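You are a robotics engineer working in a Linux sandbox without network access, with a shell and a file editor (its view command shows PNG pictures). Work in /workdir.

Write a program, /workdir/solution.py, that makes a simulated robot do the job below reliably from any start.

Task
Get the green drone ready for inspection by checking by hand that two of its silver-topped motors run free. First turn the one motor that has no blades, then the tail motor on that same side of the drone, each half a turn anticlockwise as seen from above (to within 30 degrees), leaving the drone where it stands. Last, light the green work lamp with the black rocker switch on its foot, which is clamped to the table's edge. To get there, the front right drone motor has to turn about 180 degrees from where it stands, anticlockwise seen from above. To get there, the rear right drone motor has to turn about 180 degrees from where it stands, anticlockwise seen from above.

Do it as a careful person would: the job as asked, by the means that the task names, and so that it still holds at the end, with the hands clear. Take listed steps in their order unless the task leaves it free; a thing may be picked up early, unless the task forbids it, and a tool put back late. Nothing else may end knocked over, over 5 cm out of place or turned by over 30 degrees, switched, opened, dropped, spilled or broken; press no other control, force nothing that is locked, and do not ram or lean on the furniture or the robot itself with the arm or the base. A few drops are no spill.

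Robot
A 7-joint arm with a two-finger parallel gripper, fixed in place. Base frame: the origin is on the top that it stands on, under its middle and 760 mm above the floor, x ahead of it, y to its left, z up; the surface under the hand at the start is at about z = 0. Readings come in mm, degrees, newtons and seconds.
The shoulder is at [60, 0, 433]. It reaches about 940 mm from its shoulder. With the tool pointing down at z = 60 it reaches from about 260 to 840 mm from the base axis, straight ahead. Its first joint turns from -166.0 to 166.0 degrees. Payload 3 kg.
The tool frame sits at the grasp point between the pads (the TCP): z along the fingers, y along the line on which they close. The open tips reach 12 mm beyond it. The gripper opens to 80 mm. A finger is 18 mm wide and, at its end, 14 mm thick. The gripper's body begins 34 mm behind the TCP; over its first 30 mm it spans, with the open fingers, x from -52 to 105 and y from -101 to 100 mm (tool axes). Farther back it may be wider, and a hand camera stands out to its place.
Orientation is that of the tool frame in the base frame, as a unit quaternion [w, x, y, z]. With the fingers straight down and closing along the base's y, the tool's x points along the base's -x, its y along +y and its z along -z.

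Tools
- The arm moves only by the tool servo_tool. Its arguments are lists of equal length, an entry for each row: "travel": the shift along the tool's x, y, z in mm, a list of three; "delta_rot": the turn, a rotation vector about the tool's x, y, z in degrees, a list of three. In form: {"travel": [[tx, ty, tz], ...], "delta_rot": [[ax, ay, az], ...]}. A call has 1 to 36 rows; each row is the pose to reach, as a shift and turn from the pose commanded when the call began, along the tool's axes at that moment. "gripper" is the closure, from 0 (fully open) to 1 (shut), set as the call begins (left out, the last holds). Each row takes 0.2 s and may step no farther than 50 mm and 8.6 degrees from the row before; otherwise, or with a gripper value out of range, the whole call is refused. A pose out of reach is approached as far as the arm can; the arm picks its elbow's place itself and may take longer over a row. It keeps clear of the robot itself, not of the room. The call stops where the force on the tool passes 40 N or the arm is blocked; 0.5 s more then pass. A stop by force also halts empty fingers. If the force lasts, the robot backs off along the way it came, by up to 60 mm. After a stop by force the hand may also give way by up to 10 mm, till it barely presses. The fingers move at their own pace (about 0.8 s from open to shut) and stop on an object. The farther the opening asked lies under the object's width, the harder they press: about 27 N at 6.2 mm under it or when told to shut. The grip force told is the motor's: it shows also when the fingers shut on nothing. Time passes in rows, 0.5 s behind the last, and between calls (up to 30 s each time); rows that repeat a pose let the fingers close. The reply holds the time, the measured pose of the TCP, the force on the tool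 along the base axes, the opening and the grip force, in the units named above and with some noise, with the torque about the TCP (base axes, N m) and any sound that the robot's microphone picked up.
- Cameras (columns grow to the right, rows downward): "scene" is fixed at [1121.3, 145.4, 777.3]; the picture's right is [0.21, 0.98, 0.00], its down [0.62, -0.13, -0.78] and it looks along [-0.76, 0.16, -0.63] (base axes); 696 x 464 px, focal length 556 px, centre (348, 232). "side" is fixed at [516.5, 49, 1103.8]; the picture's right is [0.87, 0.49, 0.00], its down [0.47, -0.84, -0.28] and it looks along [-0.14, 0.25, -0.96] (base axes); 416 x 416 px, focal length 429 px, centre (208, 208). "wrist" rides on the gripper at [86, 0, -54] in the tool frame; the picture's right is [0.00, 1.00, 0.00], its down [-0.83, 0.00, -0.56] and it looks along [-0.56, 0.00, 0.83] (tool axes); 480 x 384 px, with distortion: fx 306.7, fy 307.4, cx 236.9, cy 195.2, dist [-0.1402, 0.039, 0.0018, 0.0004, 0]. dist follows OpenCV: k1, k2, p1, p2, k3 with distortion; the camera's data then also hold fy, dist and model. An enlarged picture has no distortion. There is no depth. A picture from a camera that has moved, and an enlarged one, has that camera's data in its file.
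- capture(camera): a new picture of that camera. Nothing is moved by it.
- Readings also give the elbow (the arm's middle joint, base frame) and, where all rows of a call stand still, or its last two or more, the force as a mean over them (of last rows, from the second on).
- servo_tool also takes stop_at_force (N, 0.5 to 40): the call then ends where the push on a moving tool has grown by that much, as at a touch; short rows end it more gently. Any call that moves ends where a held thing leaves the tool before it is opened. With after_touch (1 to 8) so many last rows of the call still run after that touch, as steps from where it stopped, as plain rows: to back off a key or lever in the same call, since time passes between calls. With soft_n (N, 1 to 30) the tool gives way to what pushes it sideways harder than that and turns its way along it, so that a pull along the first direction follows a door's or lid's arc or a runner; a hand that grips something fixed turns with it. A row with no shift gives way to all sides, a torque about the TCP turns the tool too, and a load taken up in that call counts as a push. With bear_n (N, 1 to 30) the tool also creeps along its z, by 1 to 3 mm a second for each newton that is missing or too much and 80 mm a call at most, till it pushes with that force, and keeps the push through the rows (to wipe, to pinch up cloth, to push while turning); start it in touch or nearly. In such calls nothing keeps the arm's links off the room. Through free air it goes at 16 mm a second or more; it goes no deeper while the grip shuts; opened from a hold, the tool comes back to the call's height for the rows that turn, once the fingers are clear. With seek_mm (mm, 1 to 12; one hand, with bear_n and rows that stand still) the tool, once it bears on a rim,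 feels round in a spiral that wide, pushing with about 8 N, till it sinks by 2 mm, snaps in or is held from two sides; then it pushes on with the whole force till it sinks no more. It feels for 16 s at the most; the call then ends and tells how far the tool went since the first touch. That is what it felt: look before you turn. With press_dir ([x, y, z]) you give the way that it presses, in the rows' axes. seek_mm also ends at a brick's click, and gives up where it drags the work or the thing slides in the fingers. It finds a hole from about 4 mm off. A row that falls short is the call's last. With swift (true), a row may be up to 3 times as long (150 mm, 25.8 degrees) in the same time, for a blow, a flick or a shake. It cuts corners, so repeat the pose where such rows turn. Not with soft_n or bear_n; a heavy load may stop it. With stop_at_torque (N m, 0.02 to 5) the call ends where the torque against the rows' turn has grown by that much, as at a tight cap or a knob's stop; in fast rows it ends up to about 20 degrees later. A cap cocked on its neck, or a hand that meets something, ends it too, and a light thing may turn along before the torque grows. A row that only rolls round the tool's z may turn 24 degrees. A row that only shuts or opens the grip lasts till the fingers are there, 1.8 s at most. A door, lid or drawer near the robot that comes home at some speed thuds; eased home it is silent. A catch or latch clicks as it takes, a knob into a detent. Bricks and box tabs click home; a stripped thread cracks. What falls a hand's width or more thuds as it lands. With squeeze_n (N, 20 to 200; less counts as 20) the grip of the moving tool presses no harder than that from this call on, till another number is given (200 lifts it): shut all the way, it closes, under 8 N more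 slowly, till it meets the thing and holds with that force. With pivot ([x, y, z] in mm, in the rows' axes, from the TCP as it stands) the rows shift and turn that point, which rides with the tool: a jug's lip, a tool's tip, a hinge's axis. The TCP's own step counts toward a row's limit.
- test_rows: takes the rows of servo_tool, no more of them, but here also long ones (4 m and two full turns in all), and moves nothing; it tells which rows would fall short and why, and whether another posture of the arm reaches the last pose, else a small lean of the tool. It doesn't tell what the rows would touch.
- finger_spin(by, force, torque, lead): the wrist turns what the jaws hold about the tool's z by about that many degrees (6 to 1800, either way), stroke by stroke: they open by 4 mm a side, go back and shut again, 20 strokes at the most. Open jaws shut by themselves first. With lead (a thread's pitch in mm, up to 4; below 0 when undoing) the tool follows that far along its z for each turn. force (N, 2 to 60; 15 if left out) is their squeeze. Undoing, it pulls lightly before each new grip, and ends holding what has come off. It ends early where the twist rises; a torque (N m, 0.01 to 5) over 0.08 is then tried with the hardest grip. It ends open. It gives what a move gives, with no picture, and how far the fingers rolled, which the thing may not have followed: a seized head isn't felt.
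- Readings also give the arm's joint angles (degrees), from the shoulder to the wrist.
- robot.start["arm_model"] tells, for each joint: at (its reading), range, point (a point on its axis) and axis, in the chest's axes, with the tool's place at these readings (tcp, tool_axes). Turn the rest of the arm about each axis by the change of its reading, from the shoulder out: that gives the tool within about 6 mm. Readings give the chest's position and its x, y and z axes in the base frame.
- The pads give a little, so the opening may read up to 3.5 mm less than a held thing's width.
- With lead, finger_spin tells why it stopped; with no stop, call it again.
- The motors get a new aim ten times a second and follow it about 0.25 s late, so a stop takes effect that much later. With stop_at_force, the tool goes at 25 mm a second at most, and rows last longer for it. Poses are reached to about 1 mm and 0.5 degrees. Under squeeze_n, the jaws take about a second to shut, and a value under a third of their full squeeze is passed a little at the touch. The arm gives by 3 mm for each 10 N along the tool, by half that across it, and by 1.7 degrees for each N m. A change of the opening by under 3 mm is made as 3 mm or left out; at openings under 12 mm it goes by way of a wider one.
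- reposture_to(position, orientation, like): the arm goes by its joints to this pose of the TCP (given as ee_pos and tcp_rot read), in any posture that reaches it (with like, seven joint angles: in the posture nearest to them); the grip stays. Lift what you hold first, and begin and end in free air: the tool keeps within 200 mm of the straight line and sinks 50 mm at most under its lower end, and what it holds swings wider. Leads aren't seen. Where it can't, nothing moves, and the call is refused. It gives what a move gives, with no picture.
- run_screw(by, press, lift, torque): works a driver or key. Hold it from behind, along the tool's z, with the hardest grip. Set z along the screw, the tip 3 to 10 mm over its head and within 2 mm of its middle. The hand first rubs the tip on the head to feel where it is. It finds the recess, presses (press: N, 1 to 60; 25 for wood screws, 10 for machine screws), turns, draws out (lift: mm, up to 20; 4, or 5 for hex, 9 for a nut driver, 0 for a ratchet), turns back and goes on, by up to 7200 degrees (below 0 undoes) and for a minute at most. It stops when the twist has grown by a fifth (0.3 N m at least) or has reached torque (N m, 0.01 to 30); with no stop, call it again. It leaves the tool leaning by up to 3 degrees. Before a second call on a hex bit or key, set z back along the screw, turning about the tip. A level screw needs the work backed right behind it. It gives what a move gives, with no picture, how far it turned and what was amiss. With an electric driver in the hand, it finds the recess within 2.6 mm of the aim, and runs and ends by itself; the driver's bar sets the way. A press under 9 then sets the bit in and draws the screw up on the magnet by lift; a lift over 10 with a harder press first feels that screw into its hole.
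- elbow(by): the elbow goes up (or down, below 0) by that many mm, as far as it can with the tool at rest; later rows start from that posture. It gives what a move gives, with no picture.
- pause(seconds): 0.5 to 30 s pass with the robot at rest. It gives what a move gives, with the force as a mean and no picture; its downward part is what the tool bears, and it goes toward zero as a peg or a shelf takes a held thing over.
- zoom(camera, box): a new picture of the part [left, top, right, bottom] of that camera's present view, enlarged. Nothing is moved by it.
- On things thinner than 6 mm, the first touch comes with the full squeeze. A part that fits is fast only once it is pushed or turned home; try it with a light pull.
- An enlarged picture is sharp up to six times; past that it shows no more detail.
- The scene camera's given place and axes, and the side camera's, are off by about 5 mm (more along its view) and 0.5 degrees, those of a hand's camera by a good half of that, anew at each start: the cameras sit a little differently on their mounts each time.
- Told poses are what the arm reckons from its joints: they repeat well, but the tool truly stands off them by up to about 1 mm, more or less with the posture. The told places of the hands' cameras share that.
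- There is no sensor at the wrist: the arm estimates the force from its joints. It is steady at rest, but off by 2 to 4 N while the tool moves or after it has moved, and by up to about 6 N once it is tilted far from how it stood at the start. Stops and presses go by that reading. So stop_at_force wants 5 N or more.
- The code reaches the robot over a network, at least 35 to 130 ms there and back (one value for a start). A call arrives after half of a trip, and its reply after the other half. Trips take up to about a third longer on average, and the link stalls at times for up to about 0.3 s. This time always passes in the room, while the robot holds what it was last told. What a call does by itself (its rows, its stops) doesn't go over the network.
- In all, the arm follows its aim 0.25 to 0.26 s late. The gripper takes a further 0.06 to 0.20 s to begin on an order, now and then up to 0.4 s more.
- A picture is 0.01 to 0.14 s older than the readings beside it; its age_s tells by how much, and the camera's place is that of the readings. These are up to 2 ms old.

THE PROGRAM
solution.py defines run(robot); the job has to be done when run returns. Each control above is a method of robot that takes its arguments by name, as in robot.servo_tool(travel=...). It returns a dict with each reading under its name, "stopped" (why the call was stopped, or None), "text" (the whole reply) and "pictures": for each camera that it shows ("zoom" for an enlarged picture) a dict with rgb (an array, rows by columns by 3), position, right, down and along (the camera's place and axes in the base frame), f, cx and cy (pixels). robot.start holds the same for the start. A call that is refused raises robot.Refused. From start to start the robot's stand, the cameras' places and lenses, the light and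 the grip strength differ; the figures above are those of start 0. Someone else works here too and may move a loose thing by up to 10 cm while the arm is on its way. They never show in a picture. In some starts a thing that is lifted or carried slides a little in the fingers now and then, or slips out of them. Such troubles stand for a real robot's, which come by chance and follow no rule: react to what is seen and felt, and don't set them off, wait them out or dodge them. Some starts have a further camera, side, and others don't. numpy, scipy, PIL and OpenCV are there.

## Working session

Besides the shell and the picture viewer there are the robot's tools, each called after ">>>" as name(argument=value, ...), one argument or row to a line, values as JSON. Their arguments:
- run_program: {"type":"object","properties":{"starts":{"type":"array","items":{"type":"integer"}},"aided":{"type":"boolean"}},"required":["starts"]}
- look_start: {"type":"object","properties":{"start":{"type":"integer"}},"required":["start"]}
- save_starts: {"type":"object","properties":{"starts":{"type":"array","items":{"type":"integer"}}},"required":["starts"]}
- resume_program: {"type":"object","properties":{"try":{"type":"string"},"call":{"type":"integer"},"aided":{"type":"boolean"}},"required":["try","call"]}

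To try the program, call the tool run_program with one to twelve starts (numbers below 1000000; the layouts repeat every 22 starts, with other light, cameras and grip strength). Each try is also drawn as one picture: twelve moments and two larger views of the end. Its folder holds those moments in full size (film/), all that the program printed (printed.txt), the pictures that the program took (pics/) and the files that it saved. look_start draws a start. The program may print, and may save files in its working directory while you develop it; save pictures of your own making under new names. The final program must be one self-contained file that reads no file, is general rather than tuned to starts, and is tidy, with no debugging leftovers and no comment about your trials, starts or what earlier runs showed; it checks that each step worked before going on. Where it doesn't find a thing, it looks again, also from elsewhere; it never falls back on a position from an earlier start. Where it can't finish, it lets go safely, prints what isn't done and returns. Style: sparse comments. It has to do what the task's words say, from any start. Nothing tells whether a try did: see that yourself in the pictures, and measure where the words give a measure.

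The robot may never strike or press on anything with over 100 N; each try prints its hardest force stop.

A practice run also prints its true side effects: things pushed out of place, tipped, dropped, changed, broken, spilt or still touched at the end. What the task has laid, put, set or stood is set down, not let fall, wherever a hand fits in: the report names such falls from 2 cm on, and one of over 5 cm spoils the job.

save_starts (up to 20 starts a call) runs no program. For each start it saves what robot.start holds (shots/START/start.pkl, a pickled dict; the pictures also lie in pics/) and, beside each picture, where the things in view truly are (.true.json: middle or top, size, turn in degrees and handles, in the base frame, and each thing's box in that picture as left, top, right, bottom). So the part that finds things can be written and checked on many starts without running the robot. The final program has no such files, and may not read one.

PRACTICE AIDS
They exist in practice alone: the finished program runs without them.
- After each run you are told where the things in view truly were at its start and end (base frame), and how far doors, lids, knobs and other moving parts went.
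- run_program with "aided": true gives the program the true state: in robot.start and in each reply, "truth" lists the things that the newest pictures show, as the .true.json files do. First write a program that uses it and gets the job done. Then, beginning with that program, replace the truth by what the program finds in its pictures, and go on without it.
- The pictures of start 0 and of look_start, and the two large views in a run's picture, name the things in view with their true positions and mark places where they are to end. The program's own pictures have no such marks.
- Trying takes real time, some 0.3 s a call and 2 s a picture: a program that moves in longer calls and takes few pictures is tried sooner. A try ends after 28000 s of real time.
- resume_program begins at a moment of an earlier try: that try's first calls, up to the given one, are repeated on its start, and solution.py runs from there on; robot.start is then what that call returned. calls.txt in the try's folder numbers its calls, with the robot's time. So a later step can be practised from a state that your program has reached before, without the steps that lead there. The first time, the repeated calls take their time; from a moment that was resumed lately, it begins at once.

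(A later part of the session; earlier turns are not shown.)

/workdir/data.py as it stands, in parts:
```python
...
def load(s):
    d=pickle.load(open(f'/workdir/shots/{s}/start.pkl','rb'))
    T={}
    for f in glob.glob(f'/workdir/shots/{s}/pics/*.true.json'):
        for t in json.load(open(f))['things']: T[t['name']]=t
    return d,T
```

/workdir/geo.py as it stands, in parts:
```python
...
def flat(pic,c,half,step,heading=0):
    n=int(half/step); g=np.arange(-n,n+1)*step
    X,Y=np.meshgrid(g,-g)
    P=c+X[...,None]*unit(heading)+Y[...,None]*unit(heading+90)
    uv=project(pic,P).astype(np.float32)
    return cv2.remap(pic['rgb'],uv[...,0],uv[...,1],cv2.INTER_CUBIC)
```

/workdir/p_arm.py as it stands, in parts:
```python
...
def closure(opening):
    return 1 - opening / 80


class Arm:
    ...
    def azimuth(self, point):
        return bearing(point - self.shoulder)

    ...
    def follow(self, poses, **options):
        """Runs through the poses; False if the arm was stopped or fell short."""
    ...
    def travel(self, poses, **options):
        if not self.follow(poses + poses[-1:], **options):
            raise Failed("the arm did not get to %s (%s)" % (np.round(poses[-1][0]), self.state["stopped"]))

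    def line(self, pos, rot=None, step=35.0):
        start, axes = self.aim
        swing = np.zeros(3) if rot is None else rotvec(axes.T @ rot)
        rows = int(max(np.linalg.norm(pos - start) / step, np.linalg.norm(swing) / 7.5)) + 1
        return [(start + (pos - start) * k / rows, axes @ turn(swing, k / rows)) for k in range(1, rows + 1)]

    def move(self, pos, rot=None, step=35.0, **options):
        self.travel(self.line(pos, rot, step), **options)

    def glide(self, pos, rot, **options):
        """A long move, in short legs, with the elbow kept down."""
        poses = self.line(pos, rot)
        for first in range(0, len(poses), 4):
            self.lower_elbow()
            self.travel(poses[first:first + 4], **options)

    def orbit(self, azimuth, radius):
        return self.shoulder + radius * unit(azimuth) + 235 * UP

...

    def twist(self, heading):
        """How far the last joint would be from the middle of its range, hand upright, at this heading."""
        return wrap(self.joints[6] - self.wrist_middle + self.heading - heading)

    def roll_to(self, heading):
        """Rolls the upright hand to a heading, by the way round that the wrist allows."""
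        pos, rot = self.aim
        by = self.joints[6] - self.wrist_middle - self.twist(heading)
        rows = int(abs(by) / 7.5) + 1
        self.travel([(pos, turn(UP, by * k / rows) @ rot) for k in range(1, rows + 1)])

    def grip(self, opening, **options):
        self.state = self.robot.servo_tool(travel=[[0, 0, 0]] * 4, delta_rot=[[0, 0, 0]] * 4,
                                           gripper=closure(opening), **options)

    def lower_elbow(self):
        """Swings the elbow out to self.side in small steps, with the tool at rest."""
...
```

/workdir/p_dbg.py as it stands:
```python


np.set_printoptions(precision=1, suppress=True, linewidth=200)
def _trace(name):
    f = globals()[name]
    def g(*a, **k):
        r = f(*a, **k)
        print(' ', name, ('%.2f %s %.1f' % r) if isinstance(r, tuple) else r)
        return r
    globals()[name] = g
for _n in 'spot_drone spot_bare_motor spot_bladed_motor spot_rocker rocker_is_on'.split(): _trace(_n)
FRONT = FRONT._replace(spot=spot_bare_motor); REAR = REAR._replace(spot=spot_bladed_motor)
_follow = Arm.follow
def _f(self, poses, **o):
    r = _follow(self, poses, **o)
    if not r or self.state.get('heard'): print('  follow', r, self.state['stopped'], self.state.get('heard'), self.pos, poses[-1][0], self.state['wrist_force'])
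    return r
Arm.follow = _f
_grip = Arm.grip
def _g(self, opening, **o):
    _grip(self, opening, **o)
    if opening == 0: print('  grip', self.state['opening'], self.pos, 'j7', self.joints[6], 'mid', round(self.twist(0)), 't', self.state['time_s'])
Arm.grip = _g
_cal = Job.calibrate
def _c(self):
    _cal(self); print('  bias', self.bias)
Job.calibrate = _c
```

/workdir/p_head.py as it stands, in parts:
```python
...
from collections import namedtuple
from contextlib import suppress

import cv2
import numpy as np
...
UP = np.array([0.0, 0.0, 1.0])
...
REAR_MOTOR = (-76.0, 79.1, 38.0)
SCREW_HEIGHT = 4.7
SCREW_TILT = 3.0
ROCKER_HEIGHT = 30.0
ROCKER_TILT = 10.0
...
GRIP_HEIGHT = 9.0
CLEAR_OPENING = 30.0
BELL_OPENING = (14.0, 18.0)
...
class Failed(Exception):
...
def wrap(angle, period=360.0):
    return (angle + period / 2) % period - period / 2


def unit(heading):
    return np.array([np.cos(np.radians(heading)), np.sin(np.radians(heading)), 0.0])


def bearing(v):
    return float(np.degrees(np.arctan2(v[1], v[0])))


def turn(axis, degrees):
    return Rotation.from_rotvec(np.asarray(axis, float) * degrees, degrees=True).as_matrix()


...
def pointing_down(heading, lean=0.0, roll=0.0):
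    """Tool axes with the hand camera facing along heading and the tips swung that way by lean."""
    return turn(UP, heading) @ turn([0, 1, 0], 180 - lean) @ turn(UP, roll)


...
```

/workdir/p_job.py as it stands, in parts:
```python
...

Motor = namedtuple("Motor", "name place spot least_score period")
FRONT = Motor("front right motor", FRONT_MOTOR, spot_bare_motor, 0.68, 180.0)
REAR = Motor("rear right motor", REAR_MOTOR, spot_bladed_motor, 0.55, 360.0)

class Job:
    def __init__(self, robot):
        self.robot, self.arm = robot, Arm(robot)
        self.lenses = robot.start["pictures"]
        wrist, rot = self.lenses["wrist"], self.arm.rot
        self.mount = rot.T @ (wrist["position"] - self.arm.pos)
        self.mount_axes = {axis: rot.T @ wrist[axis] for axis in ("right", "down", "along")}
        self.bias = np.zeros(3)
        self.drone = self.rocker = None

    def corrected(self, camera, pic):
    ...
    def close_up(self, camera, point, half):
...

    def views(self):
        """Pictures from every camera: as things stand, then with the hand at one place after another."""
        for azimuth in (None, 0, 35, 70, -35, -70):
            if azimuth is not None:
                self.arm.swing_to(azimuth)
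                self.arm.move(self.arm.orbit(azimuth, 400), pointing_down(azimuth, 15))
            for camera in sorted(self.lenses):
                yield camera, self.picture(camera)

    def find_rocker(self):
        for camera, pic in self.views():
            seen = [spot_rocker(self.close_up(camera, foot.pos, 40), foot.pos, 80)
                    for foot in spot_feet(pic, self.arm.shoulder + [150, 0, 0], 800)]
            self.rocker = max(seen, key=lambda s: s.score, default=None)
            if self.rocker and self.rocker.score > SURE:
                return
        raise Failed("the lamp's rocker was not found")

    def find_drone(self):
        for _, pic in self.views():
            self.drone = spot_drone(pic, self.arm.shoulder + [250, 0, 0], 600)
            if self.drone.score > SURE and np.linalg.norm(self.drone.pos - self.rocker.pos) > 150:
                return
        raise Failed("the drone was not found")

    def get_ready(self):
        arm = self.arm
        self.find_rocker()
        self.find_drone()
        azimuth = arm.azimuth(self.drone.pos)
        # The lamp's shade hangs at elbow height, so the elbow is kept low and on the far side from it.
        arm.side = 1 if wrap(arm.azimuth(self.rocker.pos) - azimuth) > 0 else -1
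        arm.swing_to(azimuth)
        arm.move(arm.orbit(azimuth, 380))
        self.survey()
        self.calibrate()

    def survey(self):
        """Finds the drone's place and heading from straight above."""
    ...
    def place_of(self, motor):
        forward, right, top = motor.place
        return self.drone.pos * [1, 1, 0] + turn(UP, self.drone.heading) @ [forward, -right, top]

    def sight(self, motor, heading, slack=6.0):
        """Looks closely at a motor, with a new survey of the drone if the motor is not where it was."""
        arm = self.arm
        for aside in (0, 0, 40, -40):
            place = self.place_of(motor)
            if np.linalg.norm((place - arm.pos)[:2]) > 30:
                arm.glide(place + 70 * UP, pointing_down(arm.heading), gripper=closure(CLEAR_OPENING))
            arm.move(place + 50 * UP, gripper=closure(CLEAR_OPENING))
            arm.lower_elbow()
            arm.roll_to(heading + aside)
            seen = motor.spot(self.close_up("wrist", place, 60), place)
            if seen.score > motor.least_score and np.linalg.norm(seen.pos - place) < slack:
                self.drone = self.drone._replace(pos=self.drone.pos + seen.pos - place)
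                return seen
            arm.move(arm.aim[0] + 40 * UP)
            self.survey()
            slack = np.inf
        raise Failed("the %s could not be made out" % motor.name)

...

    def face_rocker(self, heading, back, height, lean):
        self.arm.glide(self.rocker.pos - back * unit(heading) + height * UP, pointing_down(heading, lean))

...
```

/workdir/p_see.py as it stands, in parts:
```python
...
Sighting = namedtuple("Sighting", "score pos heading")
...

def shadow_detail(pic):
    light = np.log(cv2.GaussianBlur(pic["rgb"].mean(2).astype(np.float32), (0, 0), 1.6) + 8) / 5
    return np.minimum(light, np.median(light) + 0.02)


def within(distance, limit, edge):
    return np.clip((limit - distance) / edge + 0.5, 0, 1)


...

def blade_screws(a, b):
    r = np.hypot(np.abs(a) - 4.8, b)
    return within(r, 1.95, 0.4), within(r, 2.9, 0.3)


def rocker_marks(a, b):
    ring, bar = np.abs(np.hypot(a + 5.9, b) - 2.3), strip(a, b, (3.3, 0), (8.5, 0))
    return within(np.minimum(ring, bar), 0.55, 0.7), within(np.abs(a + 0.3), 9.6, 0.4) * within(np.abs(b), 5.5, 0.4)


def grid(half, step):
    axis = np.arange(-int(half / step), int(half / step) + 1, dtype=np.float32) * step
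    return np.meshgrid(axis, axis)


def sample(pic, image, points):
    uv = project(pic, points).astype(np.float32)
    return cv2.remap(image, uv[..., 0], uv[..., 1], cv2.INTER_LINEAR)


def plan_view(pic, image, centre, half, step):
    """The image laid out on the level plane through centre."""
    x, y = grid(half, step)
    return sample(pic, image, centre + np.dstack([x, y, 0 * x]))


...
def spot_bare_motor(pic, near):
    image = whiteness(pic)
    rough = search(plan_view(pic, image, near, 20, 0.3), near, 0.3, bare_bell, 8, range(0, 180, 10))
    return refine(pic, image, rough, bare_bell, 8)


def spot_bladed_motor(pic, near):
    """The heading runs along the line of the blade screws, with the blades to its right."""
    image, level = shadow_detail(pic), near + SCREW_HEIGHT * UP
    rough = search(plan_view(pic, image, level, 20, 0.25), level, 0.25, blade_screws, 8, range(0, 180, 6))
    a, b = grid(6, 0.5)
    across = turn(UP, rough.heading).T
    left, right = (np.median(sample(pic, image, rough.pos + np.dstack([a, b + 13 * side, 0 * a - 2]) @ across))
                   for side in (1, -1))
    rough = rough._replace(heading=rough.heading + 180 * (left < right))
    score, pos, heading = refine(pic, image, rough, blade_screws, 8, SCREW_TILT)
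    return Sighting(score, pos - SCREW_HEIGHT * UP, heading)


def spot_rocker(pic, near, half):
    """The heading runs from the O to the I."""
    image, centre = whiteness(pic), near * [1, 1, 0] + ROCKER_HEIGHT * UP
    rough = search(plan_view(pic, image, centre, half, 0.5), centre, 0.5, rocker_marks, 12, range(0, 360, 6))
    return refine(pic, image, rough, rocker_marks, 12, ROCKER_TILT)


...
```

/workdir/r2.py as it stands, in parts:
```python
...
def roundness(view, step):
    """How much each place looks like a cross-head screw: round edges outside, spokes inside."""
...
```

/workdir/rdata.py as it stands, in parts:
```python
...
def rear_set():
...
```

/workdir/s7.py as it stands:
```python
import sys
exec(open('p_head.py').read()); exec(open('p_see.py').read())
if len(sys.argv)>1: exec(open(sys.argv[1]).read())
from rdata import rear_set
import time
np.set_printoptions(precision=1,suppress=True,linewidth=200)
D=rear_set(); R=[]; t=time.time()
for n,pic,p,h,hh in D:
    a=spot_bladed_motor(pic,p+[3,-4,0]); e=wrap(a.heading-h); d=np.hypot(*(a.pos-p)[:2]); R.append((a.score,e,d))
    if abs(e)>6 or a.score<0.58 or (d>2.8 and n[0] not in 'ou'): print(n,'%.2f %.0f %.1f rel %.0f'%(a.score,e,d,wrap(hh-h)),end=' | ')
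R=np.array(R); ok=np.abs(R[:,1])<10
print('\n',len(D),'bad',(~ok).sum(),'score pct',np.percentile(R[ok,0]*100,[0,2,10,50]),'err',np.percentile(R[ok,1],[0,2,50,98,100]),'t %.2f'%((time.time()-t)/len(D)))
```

View /workdir/v/m.png

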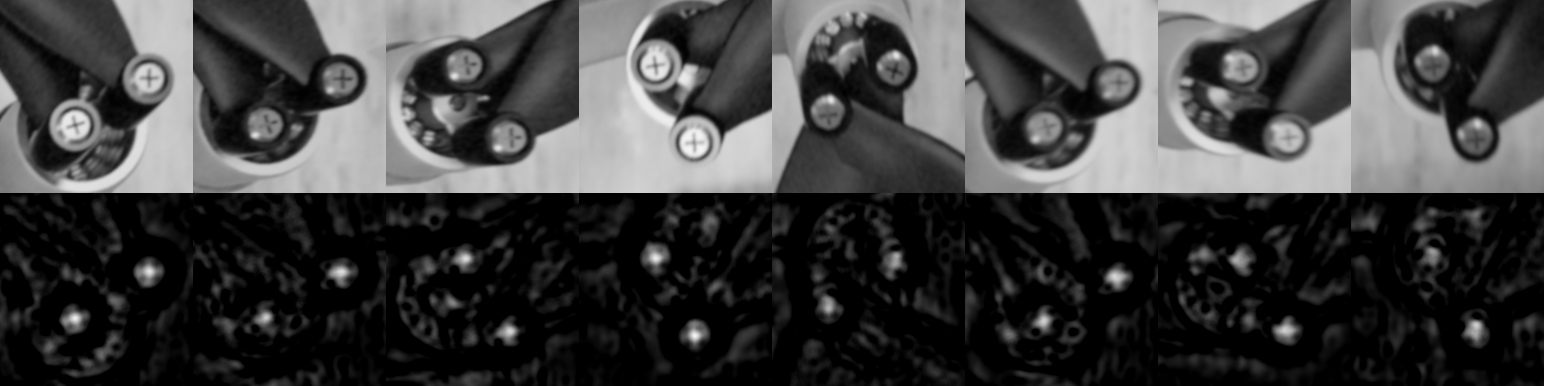

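```bash
pkill -f s9.py; cd /workdir; cat > s11.py <<'EOF'
import sys
exec(open('p_head.py').read()); exec(open('p_see.py').read()); exec(open('r2.py').read())
from rdata import rear_set
np.set_printoptions(precision=2,suppress=True,linewidth=200)
D=rear_set()
for EPS,WI,R0,R1,BL in ((0.1,1,1.6,3.3,1.2),(0.2,1,1.6,3.3,1.2),(0.05,1,1.6,3.3,1.2),(0.1,0.3,1.6,3.3,1.2),(0.1,0.6,1.7,3.2,0.8),(0.05,0.6,1.7,3.2,1.2),(0.1,0.6,1.4,3.3,1.6)):
    M=[];S=[]
    for n,pic,p,h,hh in D:
        level, step = p + SCREW_HEIGHT * UP, 0.125
        light = np.log(cv2.GaussianBlur(pic["rgb"].mean(2).astype(np.float32), (0, 0), BL) + 20)
        score = roundness(plan_view(pic, light, level, 18, step), step)
        r,c=np.nonzero((score == cv2.dilate(score, np.ones((25, 25))))); o=np.argsort(-score[r,c])[:3]; r,c=r[o],c[o]
        x,y=grid(18,step); P=level+np.c_[x[r,c],y[r,c],0*r]; S.append(score[r,c])
        a,b=P[:2] if (P[1]-P[0])@unit(h)>0 else P[1::-1]
        if abs(wrap(bearing(b-a)-h))<12 and 8<np.linalg.norm(b-a)<12:
            if n[0] not in 'ou': M.append((a,b,pic['position'],p,h))
        else: print('top2 wrong',n,S[-1],end=' ')
    S=np.array(S)
    def res(q):
        out=[]
        for a,b,c,p,h in M:
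            A=c+(a-c)*(p[2]+q[0]-c[2])/(a-c)[2]; B=c+(b-c)*(p[2]+q[1]-c[2])/(b-c)[2]
            out+=list((B-A-q[2]*unit(h+q[3]))[:2])+list(0.2*((A+B)/2-p)[:2])
        return np.array(out)
    f=least_squares(res,[4.7,4.7,9.6,0]); e=f.fun.reshape(-1,4)
    print((EPS,WI,R0,R1,BL),'geo',f.x,'sd',e.std(0)*[1,1,5,5],'max',np.abs(e).max(0)*[1,1,5,5],'2nd',np.percentile(S[:,1],[0,2,50]),'3rd',np.percentile(S[:,2],[50,98,100]),flush=True)
EOF
python3 s11.py
```

```text
(0.1, 1, 1.6, 3.3, 1.2) geo [ 4.68  5.17  9.86 -1.07] sd [0.28 0.27 0.88 0.6 ] max [0.78 0.98 2.69 1.51] 2nd [0.37 0.4  0.5 ] 3rd [0.27 0.43 0.46]
(0.2, 1, 1.6, 3.3, 1.2) geo [ 4.67  5.17  9.86 -1.08] sd [0.28 0.26 0.88 0.6 ] max [0.78 0.85 2.63 1.51] 2nd [0.35 0.37 0.47] 3rd [0.24 0.39 0.4 ]
(0.05, 1, 1.6, 3.3, 1.2) geo [ 4.68  5.17  9.86 -1.07] sd [0.29 0.27 0.88 0.6 ] max [0.79 0.98 2.63 1.51] 2nd [0.37 0.41 0.52] 3rd [0.29 0.45 0.48]
(0.1, 0.3, 1.6, 3.3, 1.2) geo [ 4.6   5.09  9.88 -0.99] sd [0.28 0.25 0.86 0.61] max [0.99 0.87 2.47 1.55] 2nd [0.46 0.51 0.63] 3rd [0.31 0.47 0.5 ]
(0.1, 0.6, 1.7, 3.2, 0.8) geo [ 4.69  5.19  9.85 -0.93] sd [0.27 0.24 0.87 0.59] max [0.86 0.66 2.42 1.5 ] 2nd [0.39 0.4  0.56] 3rd [0.26 0.39 0.45]
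(0.05, 0.6, 1.7, 3.2, 1.2) geo [ 4.61  5.09  9.86 -0.98] sd [0.25 0.24 0.87 0.6 ] max [0.7  0.67 2.56 1.55] 2nd [0.43 0.48 0.59] 3rd [0.31 0.47 0.5 ]
(0.1, 0.6, 1.4, 3.3, 1.6) geo [ 4.53  5.    9.93 -1.08] sd [0.3  0.31 0.88 0.62] max [1.11 1.48 2.8  1.59] 2nd [0.46 0.47 0.54] 3rd [0.3  0.49 0.53]
```

```bash
cd /workdir && python3 - <<'EOF'
s=open('p_see.py').read()
a=s.index('def shadow_detail('); b=s.index('def within(')
s=s[:a]+'''def brightness(pic):
    return np.log(cv2.GaussianBlur(pic["rgb"].mean(2).astype(np.float32), (0, 0), 0.8) + 20)


'''+s[b:]
a=s.index('def blade_screws('); b=s.index('def rocker_marks(')
s=s[:a]+s[b:]
a=s.index('def spot_bladed_motor('); b=s.index('def spot_rocker(')
s=s[:a]+'''def spot_screws(pic, image, centre):
    """The likeliest cross-head screws, told by round edges with spokes inside, which glare does not hide."""
    half, step = 22, 0.125
    gy, gx = np.gradient(plan_view(pic, image, centre, half, step), step)
    edges = (gx + 1j * gy) ** 2 / (gx * gx + gy * gy + 0.01)
    x, y = grid(3.5, step)
    r = np.hypot(x, y)
    weight = (1.0 * (np.abs(r - 2.45) < 0.75) - 0.6 * (np.abs(r - 0.8) < 0.4)) / np.maximum(r, step)
    rings = np.exp(2j * np.arctan2(y, x)) * weight / np.abs(weight).sum()
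    score = sum(cv2.filter2D(np.float32(part(edges)), -1, np.float32(part(rings))) for part in (np.real, np.imag))
    peaks, (x, y) = (score * (score == cv2.dilate(score, np.ones((25, 25))))).ravel(), grid(half, step)
    return [Sighting(float(peaks[k]), centre + [x.flat[k], y.flat[k], 0], 0.0) for k in np.argsort(-peaks)[:4]]


def spot_bladed_motor(pic, near):
    """The heading runs along the line of the two blade screws, with the dark blades to its right."""
    image, eye, best = brightness(pic), pic["position"], Sighting(0.0, near, 0.0)
    a, b = grid(3, 0.5)
    for pair in permutations(spot_screws(pic, image, near + SCREW_HEIGHTS[0] * UP), 2):
        first, second = (eye + (screw.pos - eye) * (near[2] + height - eye[2]) / (screw.pos - eye)[2]
                         for screw, height in zip(pair, SCREW_HEIGHTS))
        middle, heading = (first + second) / 2, bearing(second - first)
        left, right = (np.median(sample(pic, image, middle + np.dstack([a, b + side, 0 * a - 2]) @ turn(UP, -heading)))
                       for side in (10, -10))
        score = min(screw.score for screw in pair)
        if abs(np.linalg.norm(second - first) - SCREW_SPACING) < 1.2 and left > right + 0.2 and score > best.score:
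            best = Sighting(score, np.r_[middle[:2], near[2]], heading)
    return best


'''+s[b:]
open('p_see.py','w').write(s)
s=open('p_head.py').read()
s=s.replace("SCREW_HEIGHT = 4.7\nSCREW_TILT = 3.0\n","SCREW_HEIGHTS = (4.7, 5.2)\nSCREW_SPACING = 9.85\n")
s=s.replace("from contextlib import suppress\n","from contextlib import suppress\nfrom itertools import permutations\n")
open('p_head.py','w').write(s)
EOF
sed -i 's/a.score<0.58/a.score<0.36/' s7.py; python3 s7.py
cat > s12.py <<'EOF'
exec(open('p_head.py').read()); exec(open('p_see.py').read())
import pickle,glob
from rdata import rear_set
np.set_printoptions(precision=2,suppress=True,linewidth=200)
S=[]
for f in sorted(glob.glob('runs/01[01]_start*/log.pkl')):
    for l in pickle.load(open(f,'rb')):
        if l['tag']=='fr':
            t=[t for t in l['truth'] if t['name']=='front right drone motor'][0]
            S.append(spot_bladed_motor(l['pic'],np.array(t['pivot'],float)).score)
print('on bare motor',np.sort(S)[-8:])
S=[];B=[]
for i,(n,pic,p,h,hh) in enumerate(rear_set()):
    if i%2: continue
    a=spot_bladed_motor(pic,p+30*unit(i*37)); 
    if np.linalg.norm(a.pos-p)>8 or abs(wrap(a.heading-h))>10: S.append(a.score)
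    if i%4==0: B.append(spot_bare_motor(pic,p+[0,0,14]).score)
print('off target',np.sort(S)[-8:],'bare on rear',np.sort(B)[-5:])
EOF
python3 s12.py
```

```text
 263 bad 0 score pct [38.7 40.5 46.3 55.9] err [-3.4 -2.8 -0.9  1.   1.7] t 0.04
on bare motor [0.24 0.24 0.24 0.25 0.25 0.25 0.26 0.29]
off target [0.21 0.23 0.23 0.23 0.24 0.24 0.24 0.26] bare on rear [0.52 0.54 0.54 0.54 0.55]
```

```bash
cd /workdir && python3 - <<'EOF'
s=open('p_job.py').read()
s=s.replace("spot_bare_motor, 0.68, 180.0","spot_bare_motor, 0.65, 180.0").replace("spot_bladed_motor, 0.55, 360.0","spot_bladed_motor, 0.33, 360.0")
a=s.index('    def sight(self'); b=s.index('    def face_rocker(')
s=s[:a]+'''    def sight(self, motor, heading, expected=0.0, slack=6.0):
        """Looks closely at a motor, after a new survey if it is not where it was.

        The sighting's heading is the motor's angle on the drone, unwrapped near the expected one.
        """
        arm = self.arm
        for aside in (0, 0, 40, -40):
            place, upright = self.place_of(motor), pointing_down(arm.heading)
            if np.linalg.norm(place - arm.pos) > 80:
                arm.glide(place + 70 * UP, upright, gripper=closure(CLEAR_OPENING))
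            arm.move(place + 50 * UP, upright)
            arm.lower_elbow()
            arm.roll_to(heading + aside)
            seen = motor.spot(self.close_up("wrist", place, 60), place)
            if seen.score > motor.least_score and np.linalg.norm(seen.pos - place) < slack:
                self.drone = self.drone._replace(pos=self.drone.pos + seen.pos - place)
                angle = seen.heading - self.drone.heading
                return seen._replace(heading=expected + wrap(angle - expected, motor.period))
            arm.move(place + 90 * UP)
            self.survey()
            slack = np.inf
        raise Failed("the %s could not be made out" % motor.name)

    def calibrate(self):
        """Finds the hand camera's offset from where it sees one motor from three sides."""
        for _ in range(3):
            rows, places = [], []
            for aside in (90, 0, -90):
                places.extend(self.sight(FRONT, self.arm.twist(0) + aside, slack=np.inf).pos[:2])
                rows.extend(np.hstack([np.eye(2), -self.arm.rot[:2, :2]]))
            fit = np.linalg.lstsq(rows, places, rcond=None)[0]
            if np.abs(rows @ fit - places).max() < 2:
                self.bias[:2] += fit[2:]
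                self.drone.pos[:2] += fit[:2] - places[-2:]
                return
        raise Failed("the views of the %s do not agree" % FRONT.name)

    def plan_stroke(self, motor, seen, goal):
        rest = goal - seen.heading
        by = rest / (abs(rest) // 105 + 1)
        if motor is FRONT:
            return Stroke(self.arm.twist(0) - by / 2, np.zeros(3), by)
        # The jaws take the side of the bell away from the folded blades and pass beside the blade roots.
        away = self.drone.heading + seen.heading + 107
        return Stroke(min(away, away + 180, key=lambda h: abs(self.arm.twist(h + by / 2))), 5.25 * unit(away), by)

    def make_stroke(self, top, stroke):
        """Pinches the bell and, if the jaws have it, rolls it about its axis."""
        arm, (heading, shift, by) = self.arm, stroke
        arm.roll_to(heading)
        arm.move(top + shift + 25 * UP, pointing_down(heading))
        if arm.follow(arm.line(top + shift + self.grip_height * UP, step=5), stop_at_force=8):
            arm.grip(0, squeeze_n=20)
            if arm.state["opening"] < BELL_OPENING[0]:
                self.grip_height = max(self.grip_height - 1, GRIP_HEIGHT - 2)
            elif arm.state["opening"] < BELL_OPENING[1]:
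                pos, rot = arm.aim
                turns = [turn(UP, angle) for angle in np.linspace(0, by, int(abs(by) / 7.5) + 2)[1:]]
                arm.follow([(pos - shift + t @ shift, t @ rot) for t in turns + turns[-1:]], stop_at_force=20)
            arm.grip(CLEAR_OPENING)
        arm.move(arm.aim[0] + 20 * UP, step=10)

    def turn_motor(self, motor):
        self.grip_height = GRIP_HEIGHT
        seen = self.sight(motor, self.arm.twist(0))
        goal = seen.heading + 180
        for _ in range(8):
            seen = self.sight(motor, self.plan_stroke(motor, seen, goal).heading, seen.heading)
            if abs(goal - seen.heading) < 10:
                return
            stroke = self.plan_stroke(motor, seen, goal)
            self.make_stroke(seen.pos, stroke)
            seen = self.sight(motor, self.arm.heading, seen.heading + stroke.by / 2)
        if abs(goal - seen.heading) > 25:
            raise Failed("the %s has turned by %.0f degrees" % (motor.name, seen.heading - goal + 180))

'''+s[b:]
s=s.replace('''Motor = namedtuple(''','''Stroke = namedtuple("Stroke", "heading shift by")
Motor = namedtuple(''')
s=s.replace('''        self.bias = np.zeros(3)
''','''        self.bias = np.zeros(3)
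        self.grip_height = GRIP_HEIGHT
''')
open('p_job.py','w').write(s)
EOF
cat > p_fault.py <<'EOF'


# fault injection
_rng = np.random.default_rng(3)
_pic = Job.picture
_zoom = Job.close_up
def _picture(self, camera):
    p = _pic(self, camera)
    if camera != 'wrist' and not hasattr(self, 'surveyed'): p = dict(p, rgb=np.full_like(p['rgb'], 100))
    return p
Job.picture = _picture
def _shift(self, d, a):
    self.drone = self.drone._replace(pos=self.drone.pos + d * unit(a)); print('  SHIFT', d, a)
_sv = Job.survey
def _survey(self):
    if not hasattr(self, 'surveyed'):
        self.surveyed = 1; self.n = 0; self.k = int(self.robot.start['ee_pos'][0]) * 37 % 360; _shift(self, 100, self.k)
    _sv(self)
Job.survey = _survey
_ms = Job.make_stroke
def _make(self, top, stroke):
    self.n += 1
    if self.n == 2: self.grip_height = 11.5
    _ms(self, top, stroke)
    if self.n in (1, 4): _shift(self, 100, self.k + 120 * self.n)
Job.make_stroke = _make
EOF
cat p_head.py p_see.py p_arm.py p_job.py p_dbg.py p_fault.py > solution.py && python3 -c "import solution"
```

```text
(no output)
```

>>> run_program(
  starts=[45,19],
)

```text
start 45: the program ran to its end; ended at 78 s after 50 calls; force stops 0; side effects: none; picture: runs/022_start45/film.png
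truly, at the start (base frame, mm): front right drone motor middle [445.0, -2.0, 48.0], turned to 0.0 degrees (shut 0.0, open 360.0); rear right drone motor middle [482.0, -120.0, 34.0], turned to 0.0 degrees (shut 0.0, open 360.0); work lamp switch middle [570.0, 560.0, 28.0], turned to -0.0 degrees (shut 0.0, open 20.0); front right drone arm middle [437.0, -7.0, 35.0], turned to 90.0 degrees (shut 0.0, open 90.0); lens filter middle [498.0, 32.0, 23.0], turned 21.0 degrees; lens filter middle [510.0, 2.0, 22.0], turned 21.0 degrees; drone power button middle [377.0, -49.0, 44.0], slid to -0.0 (shut 0.0, open 2.0); lens filter middle [524.0, 42.0, 20.0], turned 21.0 degrees; lens filter middle [536.0, 12.0, 18.0], turned 22.0 degrees; battery catch middle [530.0, -46.0, 18.0], slid to -0.0 (shut 0.0, open 2.0); filter case middle [534.0, 28.0, 16.0], turned 21.0 degrees; plain right-hand rear propeller middle [473.0, -136.0, 42.0], turned to 0.0 degrees (shut 0.0, open 360.0); plain right-hand rear propeller middle [473.0, -136.0, 40.0], turned to 0.0 degrees (shut 0.0, open 360.0); drone battery middle [498.0, -42.0, 10.0], turned -6.0 degrees; lens filter middle [550.0, 53.0, 16.0], turned 21.0 degrees; rear right drone arm middle [459.0, -114.0, 26.0], turned to 52.0 degrees (shut 0.0, open 52.0)
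truly, at the end (base frame, mm): front right drone motor middle [445.0, -2.0, 48.0], turned to 0.0 degrees (shut 0.0, open 360.0); rear right drone motor middle [482.0, -120.0, 34.0], turned to 0.0 degrees (shut 0.0, open 360.0); work lamp switch middle [570.0, 560.0, 28.0], turned to -0.0 degrees (shut 0.0, open 20.0); mug middle [290.0, -322.0, 48.0], turned 0.0 degrees; TEST button middle [233.0, -445.0, 22.0], slid to -0.0 (shut 0.0, open 2.0); battery tester middle [270.0, -434.0, 19.0], turned -98.0 degrees; drone battery middle [250.0, -550.0, 10.0], turned -78.0 degrees; drone battery middle [180.0, -560.0, 10.0], turned -96.0 degrees; battery catch middle [257.0, -582.0, 18.0], slid to -0.0 (shut 0.0, open 2.0); battery catch middle [177.0, -592.0, 18.0], slid to -0.0 (shut 0.0, open 2.0); screw dish middle [410.0, -400.0, 15.0], turned -90.0 degrees; dotted left-hand rear propeller middle [348.0, -176.0, 42.0], turned to -0.0 degrees (shut 0.0, open 360.0); dotted left-hand rear propeller middle [348.0, -175.0, 40.0], turned to -0.0 degrees (shut 0.0, open 360.0); rear left drone arm middle [347.0, -150.0, 26.0], turned to 52.0 degrees (shut 0.0, open 52.0); CHARGE button middle [403.0, -592.0, 24.0], slid to -0.0 (shut 0.0, open 2.0); plain right-hand front propeller middle [303.0, -66.0, 56.0], turned to -0.0 degrees (shut 0.0, open 360.0)
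truly, parts that move: front right drone motor turns from 0 (shut) to 360 (open) degrees: 0 at the start, 0 to 0 on the way, 0 at the end; rear right drone motor turns from 0 (shut) to 360 (open) degrees: 0 at the start, 0 to 0 on the way, 0 at the end; work lamp switch turns from 0 (shut) to 20 (open) degrees: -0 at the start, -0 to -0 on the way, -0 at the end; front right drone arm turns from 0 (shut) to 90 (open) degrees: 90 at the start, 90 to 90 on the way, 90 at the end; drone power button slides from 0 (shut) to 2 (open) mm: -0 at the start, -0 to -0 on the way, -0 at the end; battery catch slides from 0 (shut) to 2 (open) mm: -0 at the start, -0 to -0 on the way, -0 at the end; plain right-hand rear propeller turns from 0 (shut) to 360 (open) degrees: 0 at the start, 0 to 0 on the way, 0 at the end; plain right-hand rear propeller turns from 0 (shut) to 360 (open) degrees: 0 at the start, 0 to 0 on the way, 0 at the end
  spot_rocker 0.73 [583.1 571.2  30. ] 0.1
  spot_rocker 0.28 [760.4 749.9  30. ] -34.7
  spot_drone 0.00 [-289.9 -600.    35. ] 0.0
  spot_drone 0.00 [-289.9 -600.    35. ] 0.0
  spot_drone 0.65 [583.6 529.9  35. ] 185.2
  spot_drone 0.00 [-289.9 -600.    35. ] 0.0
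  spot_drone 0.00 [-289.9 -600.    35. ] 0.0
  spot_drone 0.31 [ 464.9 -135.5   35. ] 135.3
  spot_drone 0.00 [-289.9 -600.    35. ] 0.0
  spot_drone 0.00 [-289.9 -600.    35. ] 0.0
  spot_drone 0.64 [572.8 529.6  35. ] 179.2
  spot_drone 0.00 [-289.9 -600.    35. ] 0.0
  spot_drone 0.00 [-289.9 -600.    35. ] 0.0
  spot_drone 0.64 [563.  540.6  35. ] 163.4
  spot_drone 0.00 [-289.9 -600.    35. ] 0.0
  spot_drone 0.00 [-289.9 -600.    35. ] 0.0
  spot_drone 0.32 [ 468.6 -142.3   35. ] 343.7
  spot_drone 0.00 [-289.9 -600.    35. ] 0.0
  spot_drone 0.00 [-289.9 -600.    35. ] 0.0
  spot_drone 0.24 [ 403.1 -548.7   35. ] 114.4
Not done: turning the front right motor, turning the rear right motor, lighting the lamp; the drone was not found.

start 19: the program ran to its end; ended at 66 s after 37 calls; force stops 0; side effects: none; picture: runs/022_start19/film.png
truly, at the start (base frame, mm): front right drone motor middle [445.0, 48.0, 48.0], turned to 0.0 degrees (shut 0.0, open 360.0); rear right drone motor middle [482.0, -69.0, 34.0], turned to 0.0 degrees (shut 0.0, open 360.0); work lamp switch middle [570.0, 610.0, 28.0], turned to -0.0 degrees (shut 0.0, open 20.0); throttle stick middle [231.0, 440.0, 50.0], turned to -0.0 degrees (shut 0.0, open 25.0); remote's POWER button middle [186.0, 432.0, 33.0], slid to -0.0 (shut 0.0, open 2.0); remote's MOTORS button middle [190.0, 405.0, 33.0], slid to -0.0 (shut 0.0, open 2.0); camera tilt slider middle [215.0, 396.0, 36.0], slid to 0.0 (shut 0.0, open 32.0); remote's LEVEL button middle [193.0, 377.0, 33.0], slid to -0.0 (shut 0.0, open 2.0); remote's COMPASS button middle [197.0, 349.0, 33.0], slid to -0.0 (shut 0.0, open 2.0); yaw stick middle [245.0, 325.0, 50.0], turned to -0.0 degrees (shut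 0.0, open 25.0); remote's PHOTO button middle [200.0, 321.0, 33.0], slid to -0.0 (shut 0.0, open 2.0); drone remote middle [225.0, 381.0, 16.0], turned -83.0 degrees; usb stick middle [32.0, 554.0, 9.0], turned 6.0 degrees; parts tray middle [32.0, 627.0, 18.0], turned 0.0 degrees; memory card middle [-35.0, 554.0, 5.0], turned 3.0 degrees; service card middle [250.0, 630.0, 0.0], turned -86.0 degrees
truly, at the end (base frame, mm): front right drone motor middle [445.0, 48.0, 48.0], turned to 0.0 degrees (shut 0.0, open 360.0); work lamp switch middle [570.0, 610.0, 28.0], turned to -0.0 degrees (shut 0.0, open 20.0); TEST button middle [233.0, -395.0, 22.0], slid to -0.0 (shut 0.0, open 2.0); battery tester middle [270.0, -384.0, 19.0], turned -98.0 degrees; mug middle [290.0, -272.0, 48.0], turned 0.0 degrees; drone battery middle [250.0, -500.0, 10.0], turned -78.0 degrees; drone battery middle [180.0, -510.0, 10.0], turned -96.0 degrees; battery catch middle [257.0, -532.0, 18.0], slid to -0.0 (shut 0.0, open 2.0); battery catch middle [177.0, -542.0, 18.0], slid to -0.0 (shut 0.0, open 2.0); screw dish middle [410.0, -350.0, 15.0], turned -90.0 degrees; CHARGE button middle [403.0, -542.0, 24.0], slid to -0.0 (shut 0.0, open 2.0); dotted left-hand rear propeller middle [348.0, -126.0, 42.0], turned to -0.0 degrees (shut 0.0, open 360.0); dotted left-hand rear propeller middle [348.0, -125.0, 40.0], turned to -0.0 degrees (shut 0.0, open 360.0); battery charger middle [432.0, -520.0, 19.0], turned -90.0 degrees; STORE button middle [403.0, -580.0, 24.0], slid to -0.0 (shut 0.0, open 2.0); rear left drone arm middle [347.0, -100.0, 26.0], turned to 52.0 degrees (shut 0.0, open 52.0)
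truly, parts that move: front right drone motor turns from 0 (shut) to 360 (open) degrees: 0 at the start, 0 to 0 on the way, 0 at the end; rear right drone motor turns from 0 (shut) to 360 (open) degrees: 0 at the start, 0 to 0 on the way, 0 at the end; work lamp switch turns from 0 (shut) to 20 (open) degrees: -0 at the start, -0 to -0 on the way, -0 at the end; throttle stick turns from 0 (shut) to 25 (open) degrees: -0 at the start, -0 to -0 on the way, -0 at the end; remote's POWER button slides from 0 (shut) to 2 (open) mm: -0 at the start, -0 to -0 on the way, -0 at the end; remote's MOTORS button slides from 0 (shut) to 2 (open) mm: -0 at the start, -0 to -0 on the way, -0 at the end; camera tilt slider slides from 0 (shut) to 32 (open) mm: 0 at the start, 0 to 0 on the way, 0 at the end; remote's LEVEL button slides from 0 (shut) to 2 (open) mm: -0 at the start, -0 to -0 on the way, -0 at the end
  spot_rocker 0.83 [568.  611.4  30. ] 0.1
  spot_drone 0.00 [-289.9 -599.8   35. ] 0.0
  spot_drone 0.00 [-289.9 -599.8   35. ] 0.0
  spot_drone 0.67 [575.4 603.8  35. ] 3.2
  spot_drone 0.00 [-289.9 -599.8   35. ] 0.0
  spot_drone 0.00 [-289.9 -599.8   35. ] 0.0
  spot_drone 0.27 [468.8 -89.6  35. ] 295.3
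  spot_drone 0.00 [-289.9 -599.8   35. ] 0.0
  spot_drone 0.00 [-289.9 -599.8   35. ] 0.0
  spot_drone 0.56 [557.6 568.2  35. ] 8.9
  spot_drone 0.00 [-289.9 -599.8   35. ] 0.0
  spot_drone 0.00 [-289.9 -599.8   35. ] 0.0
  spot_drone 0.63 [558.4 576.3  35. ] 173.1
  spot_drone 0.00 [-289.9 -599.8   35. ] 0.0
  spot_drone 0.00 [-289.9 -599.8   35. ] 0.0
  spot_drone 0.24 [ 475.4 -114.5   35. ] 304.3
  spot_drone 0.00 [-289.9 -599.8   35. ] 0.0
  spot_drone 0.00 [-289.9 -599.8   35. ] 0.0
  spot_drone 0.19 [ 276.2 -405.3   35. ] 106.4
Not done: turning the front right motor, turning the rear right motor, lighting the lamp; the drone was not found.
```

```bash
cd /workdir && python3 - <<'EOF'
s=open('p_arm.py').read()
a=s.index('    def orbit('); b=s.index('    def twist(')
s=s[:a]+'''    def tucked(self, azimuth, heading, lean=0.0):
        """A pose with the wrist drawn in so far that the raised elbow stays over the base."""
        rot = pointing_down(heading, lean)
        return self.shoulder + 335 * unit(azimuth) + 495 * UP + 260 * rot[:, 2], rot

    def swing_to(self, azimuth):
        start, heading = self.azimuth(self.pos), self.heading
        self.move(*self.tucked(start, heading))
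        swing, roll = wrap(azimuth - start), wrap(azimuth - heading)
        shares = np.linspace(0, 1, int(max(abs(swing), abs(roll)) / 5) + 2)[1:]
        self.travel([self.tucked(start + k * swing, heading + k * roll) for k in shares])

'''+s[b:]
open('p_arm.py','w').write(s)
s=open('p_job.py').read()
s=s.replace("def views(self):","def views(self, lean):")
s=s.replace("self.arm.move(self.arm.orbit(azimuth, 400), pointing_down(azimuth, 15))","self.arm.move(*self.arm.tucked(azimuth, azimuth, lean))")
s=s.replace("for camera, pic in self.views():","for camera, pic in self.views(15):").replace("for _, pic in self.views():","for _, pic in self.views(-15):")
s=s.replace("arm.move(arm.orbit(azimuth, 380))","arm.move(arm.aim[0] + 45 * unit(azimuth))")
open('p_job.py','w').write(s)
s=open('p_dbg.py').read()
s=s.replace("        print(' ', name,","        if not (isinstance(r, tuple) and r[0] == 0 and name == 'spot_drone'): print(' ', name[5:10],")
open('p_dbg.py','w').write(s)
EOF
cat p_head.py p_see.py p_arm.py p_job.py p_dbg.py p_fault.py > solution.py && python3 -c "import solution"
```

```text
(no output)
```

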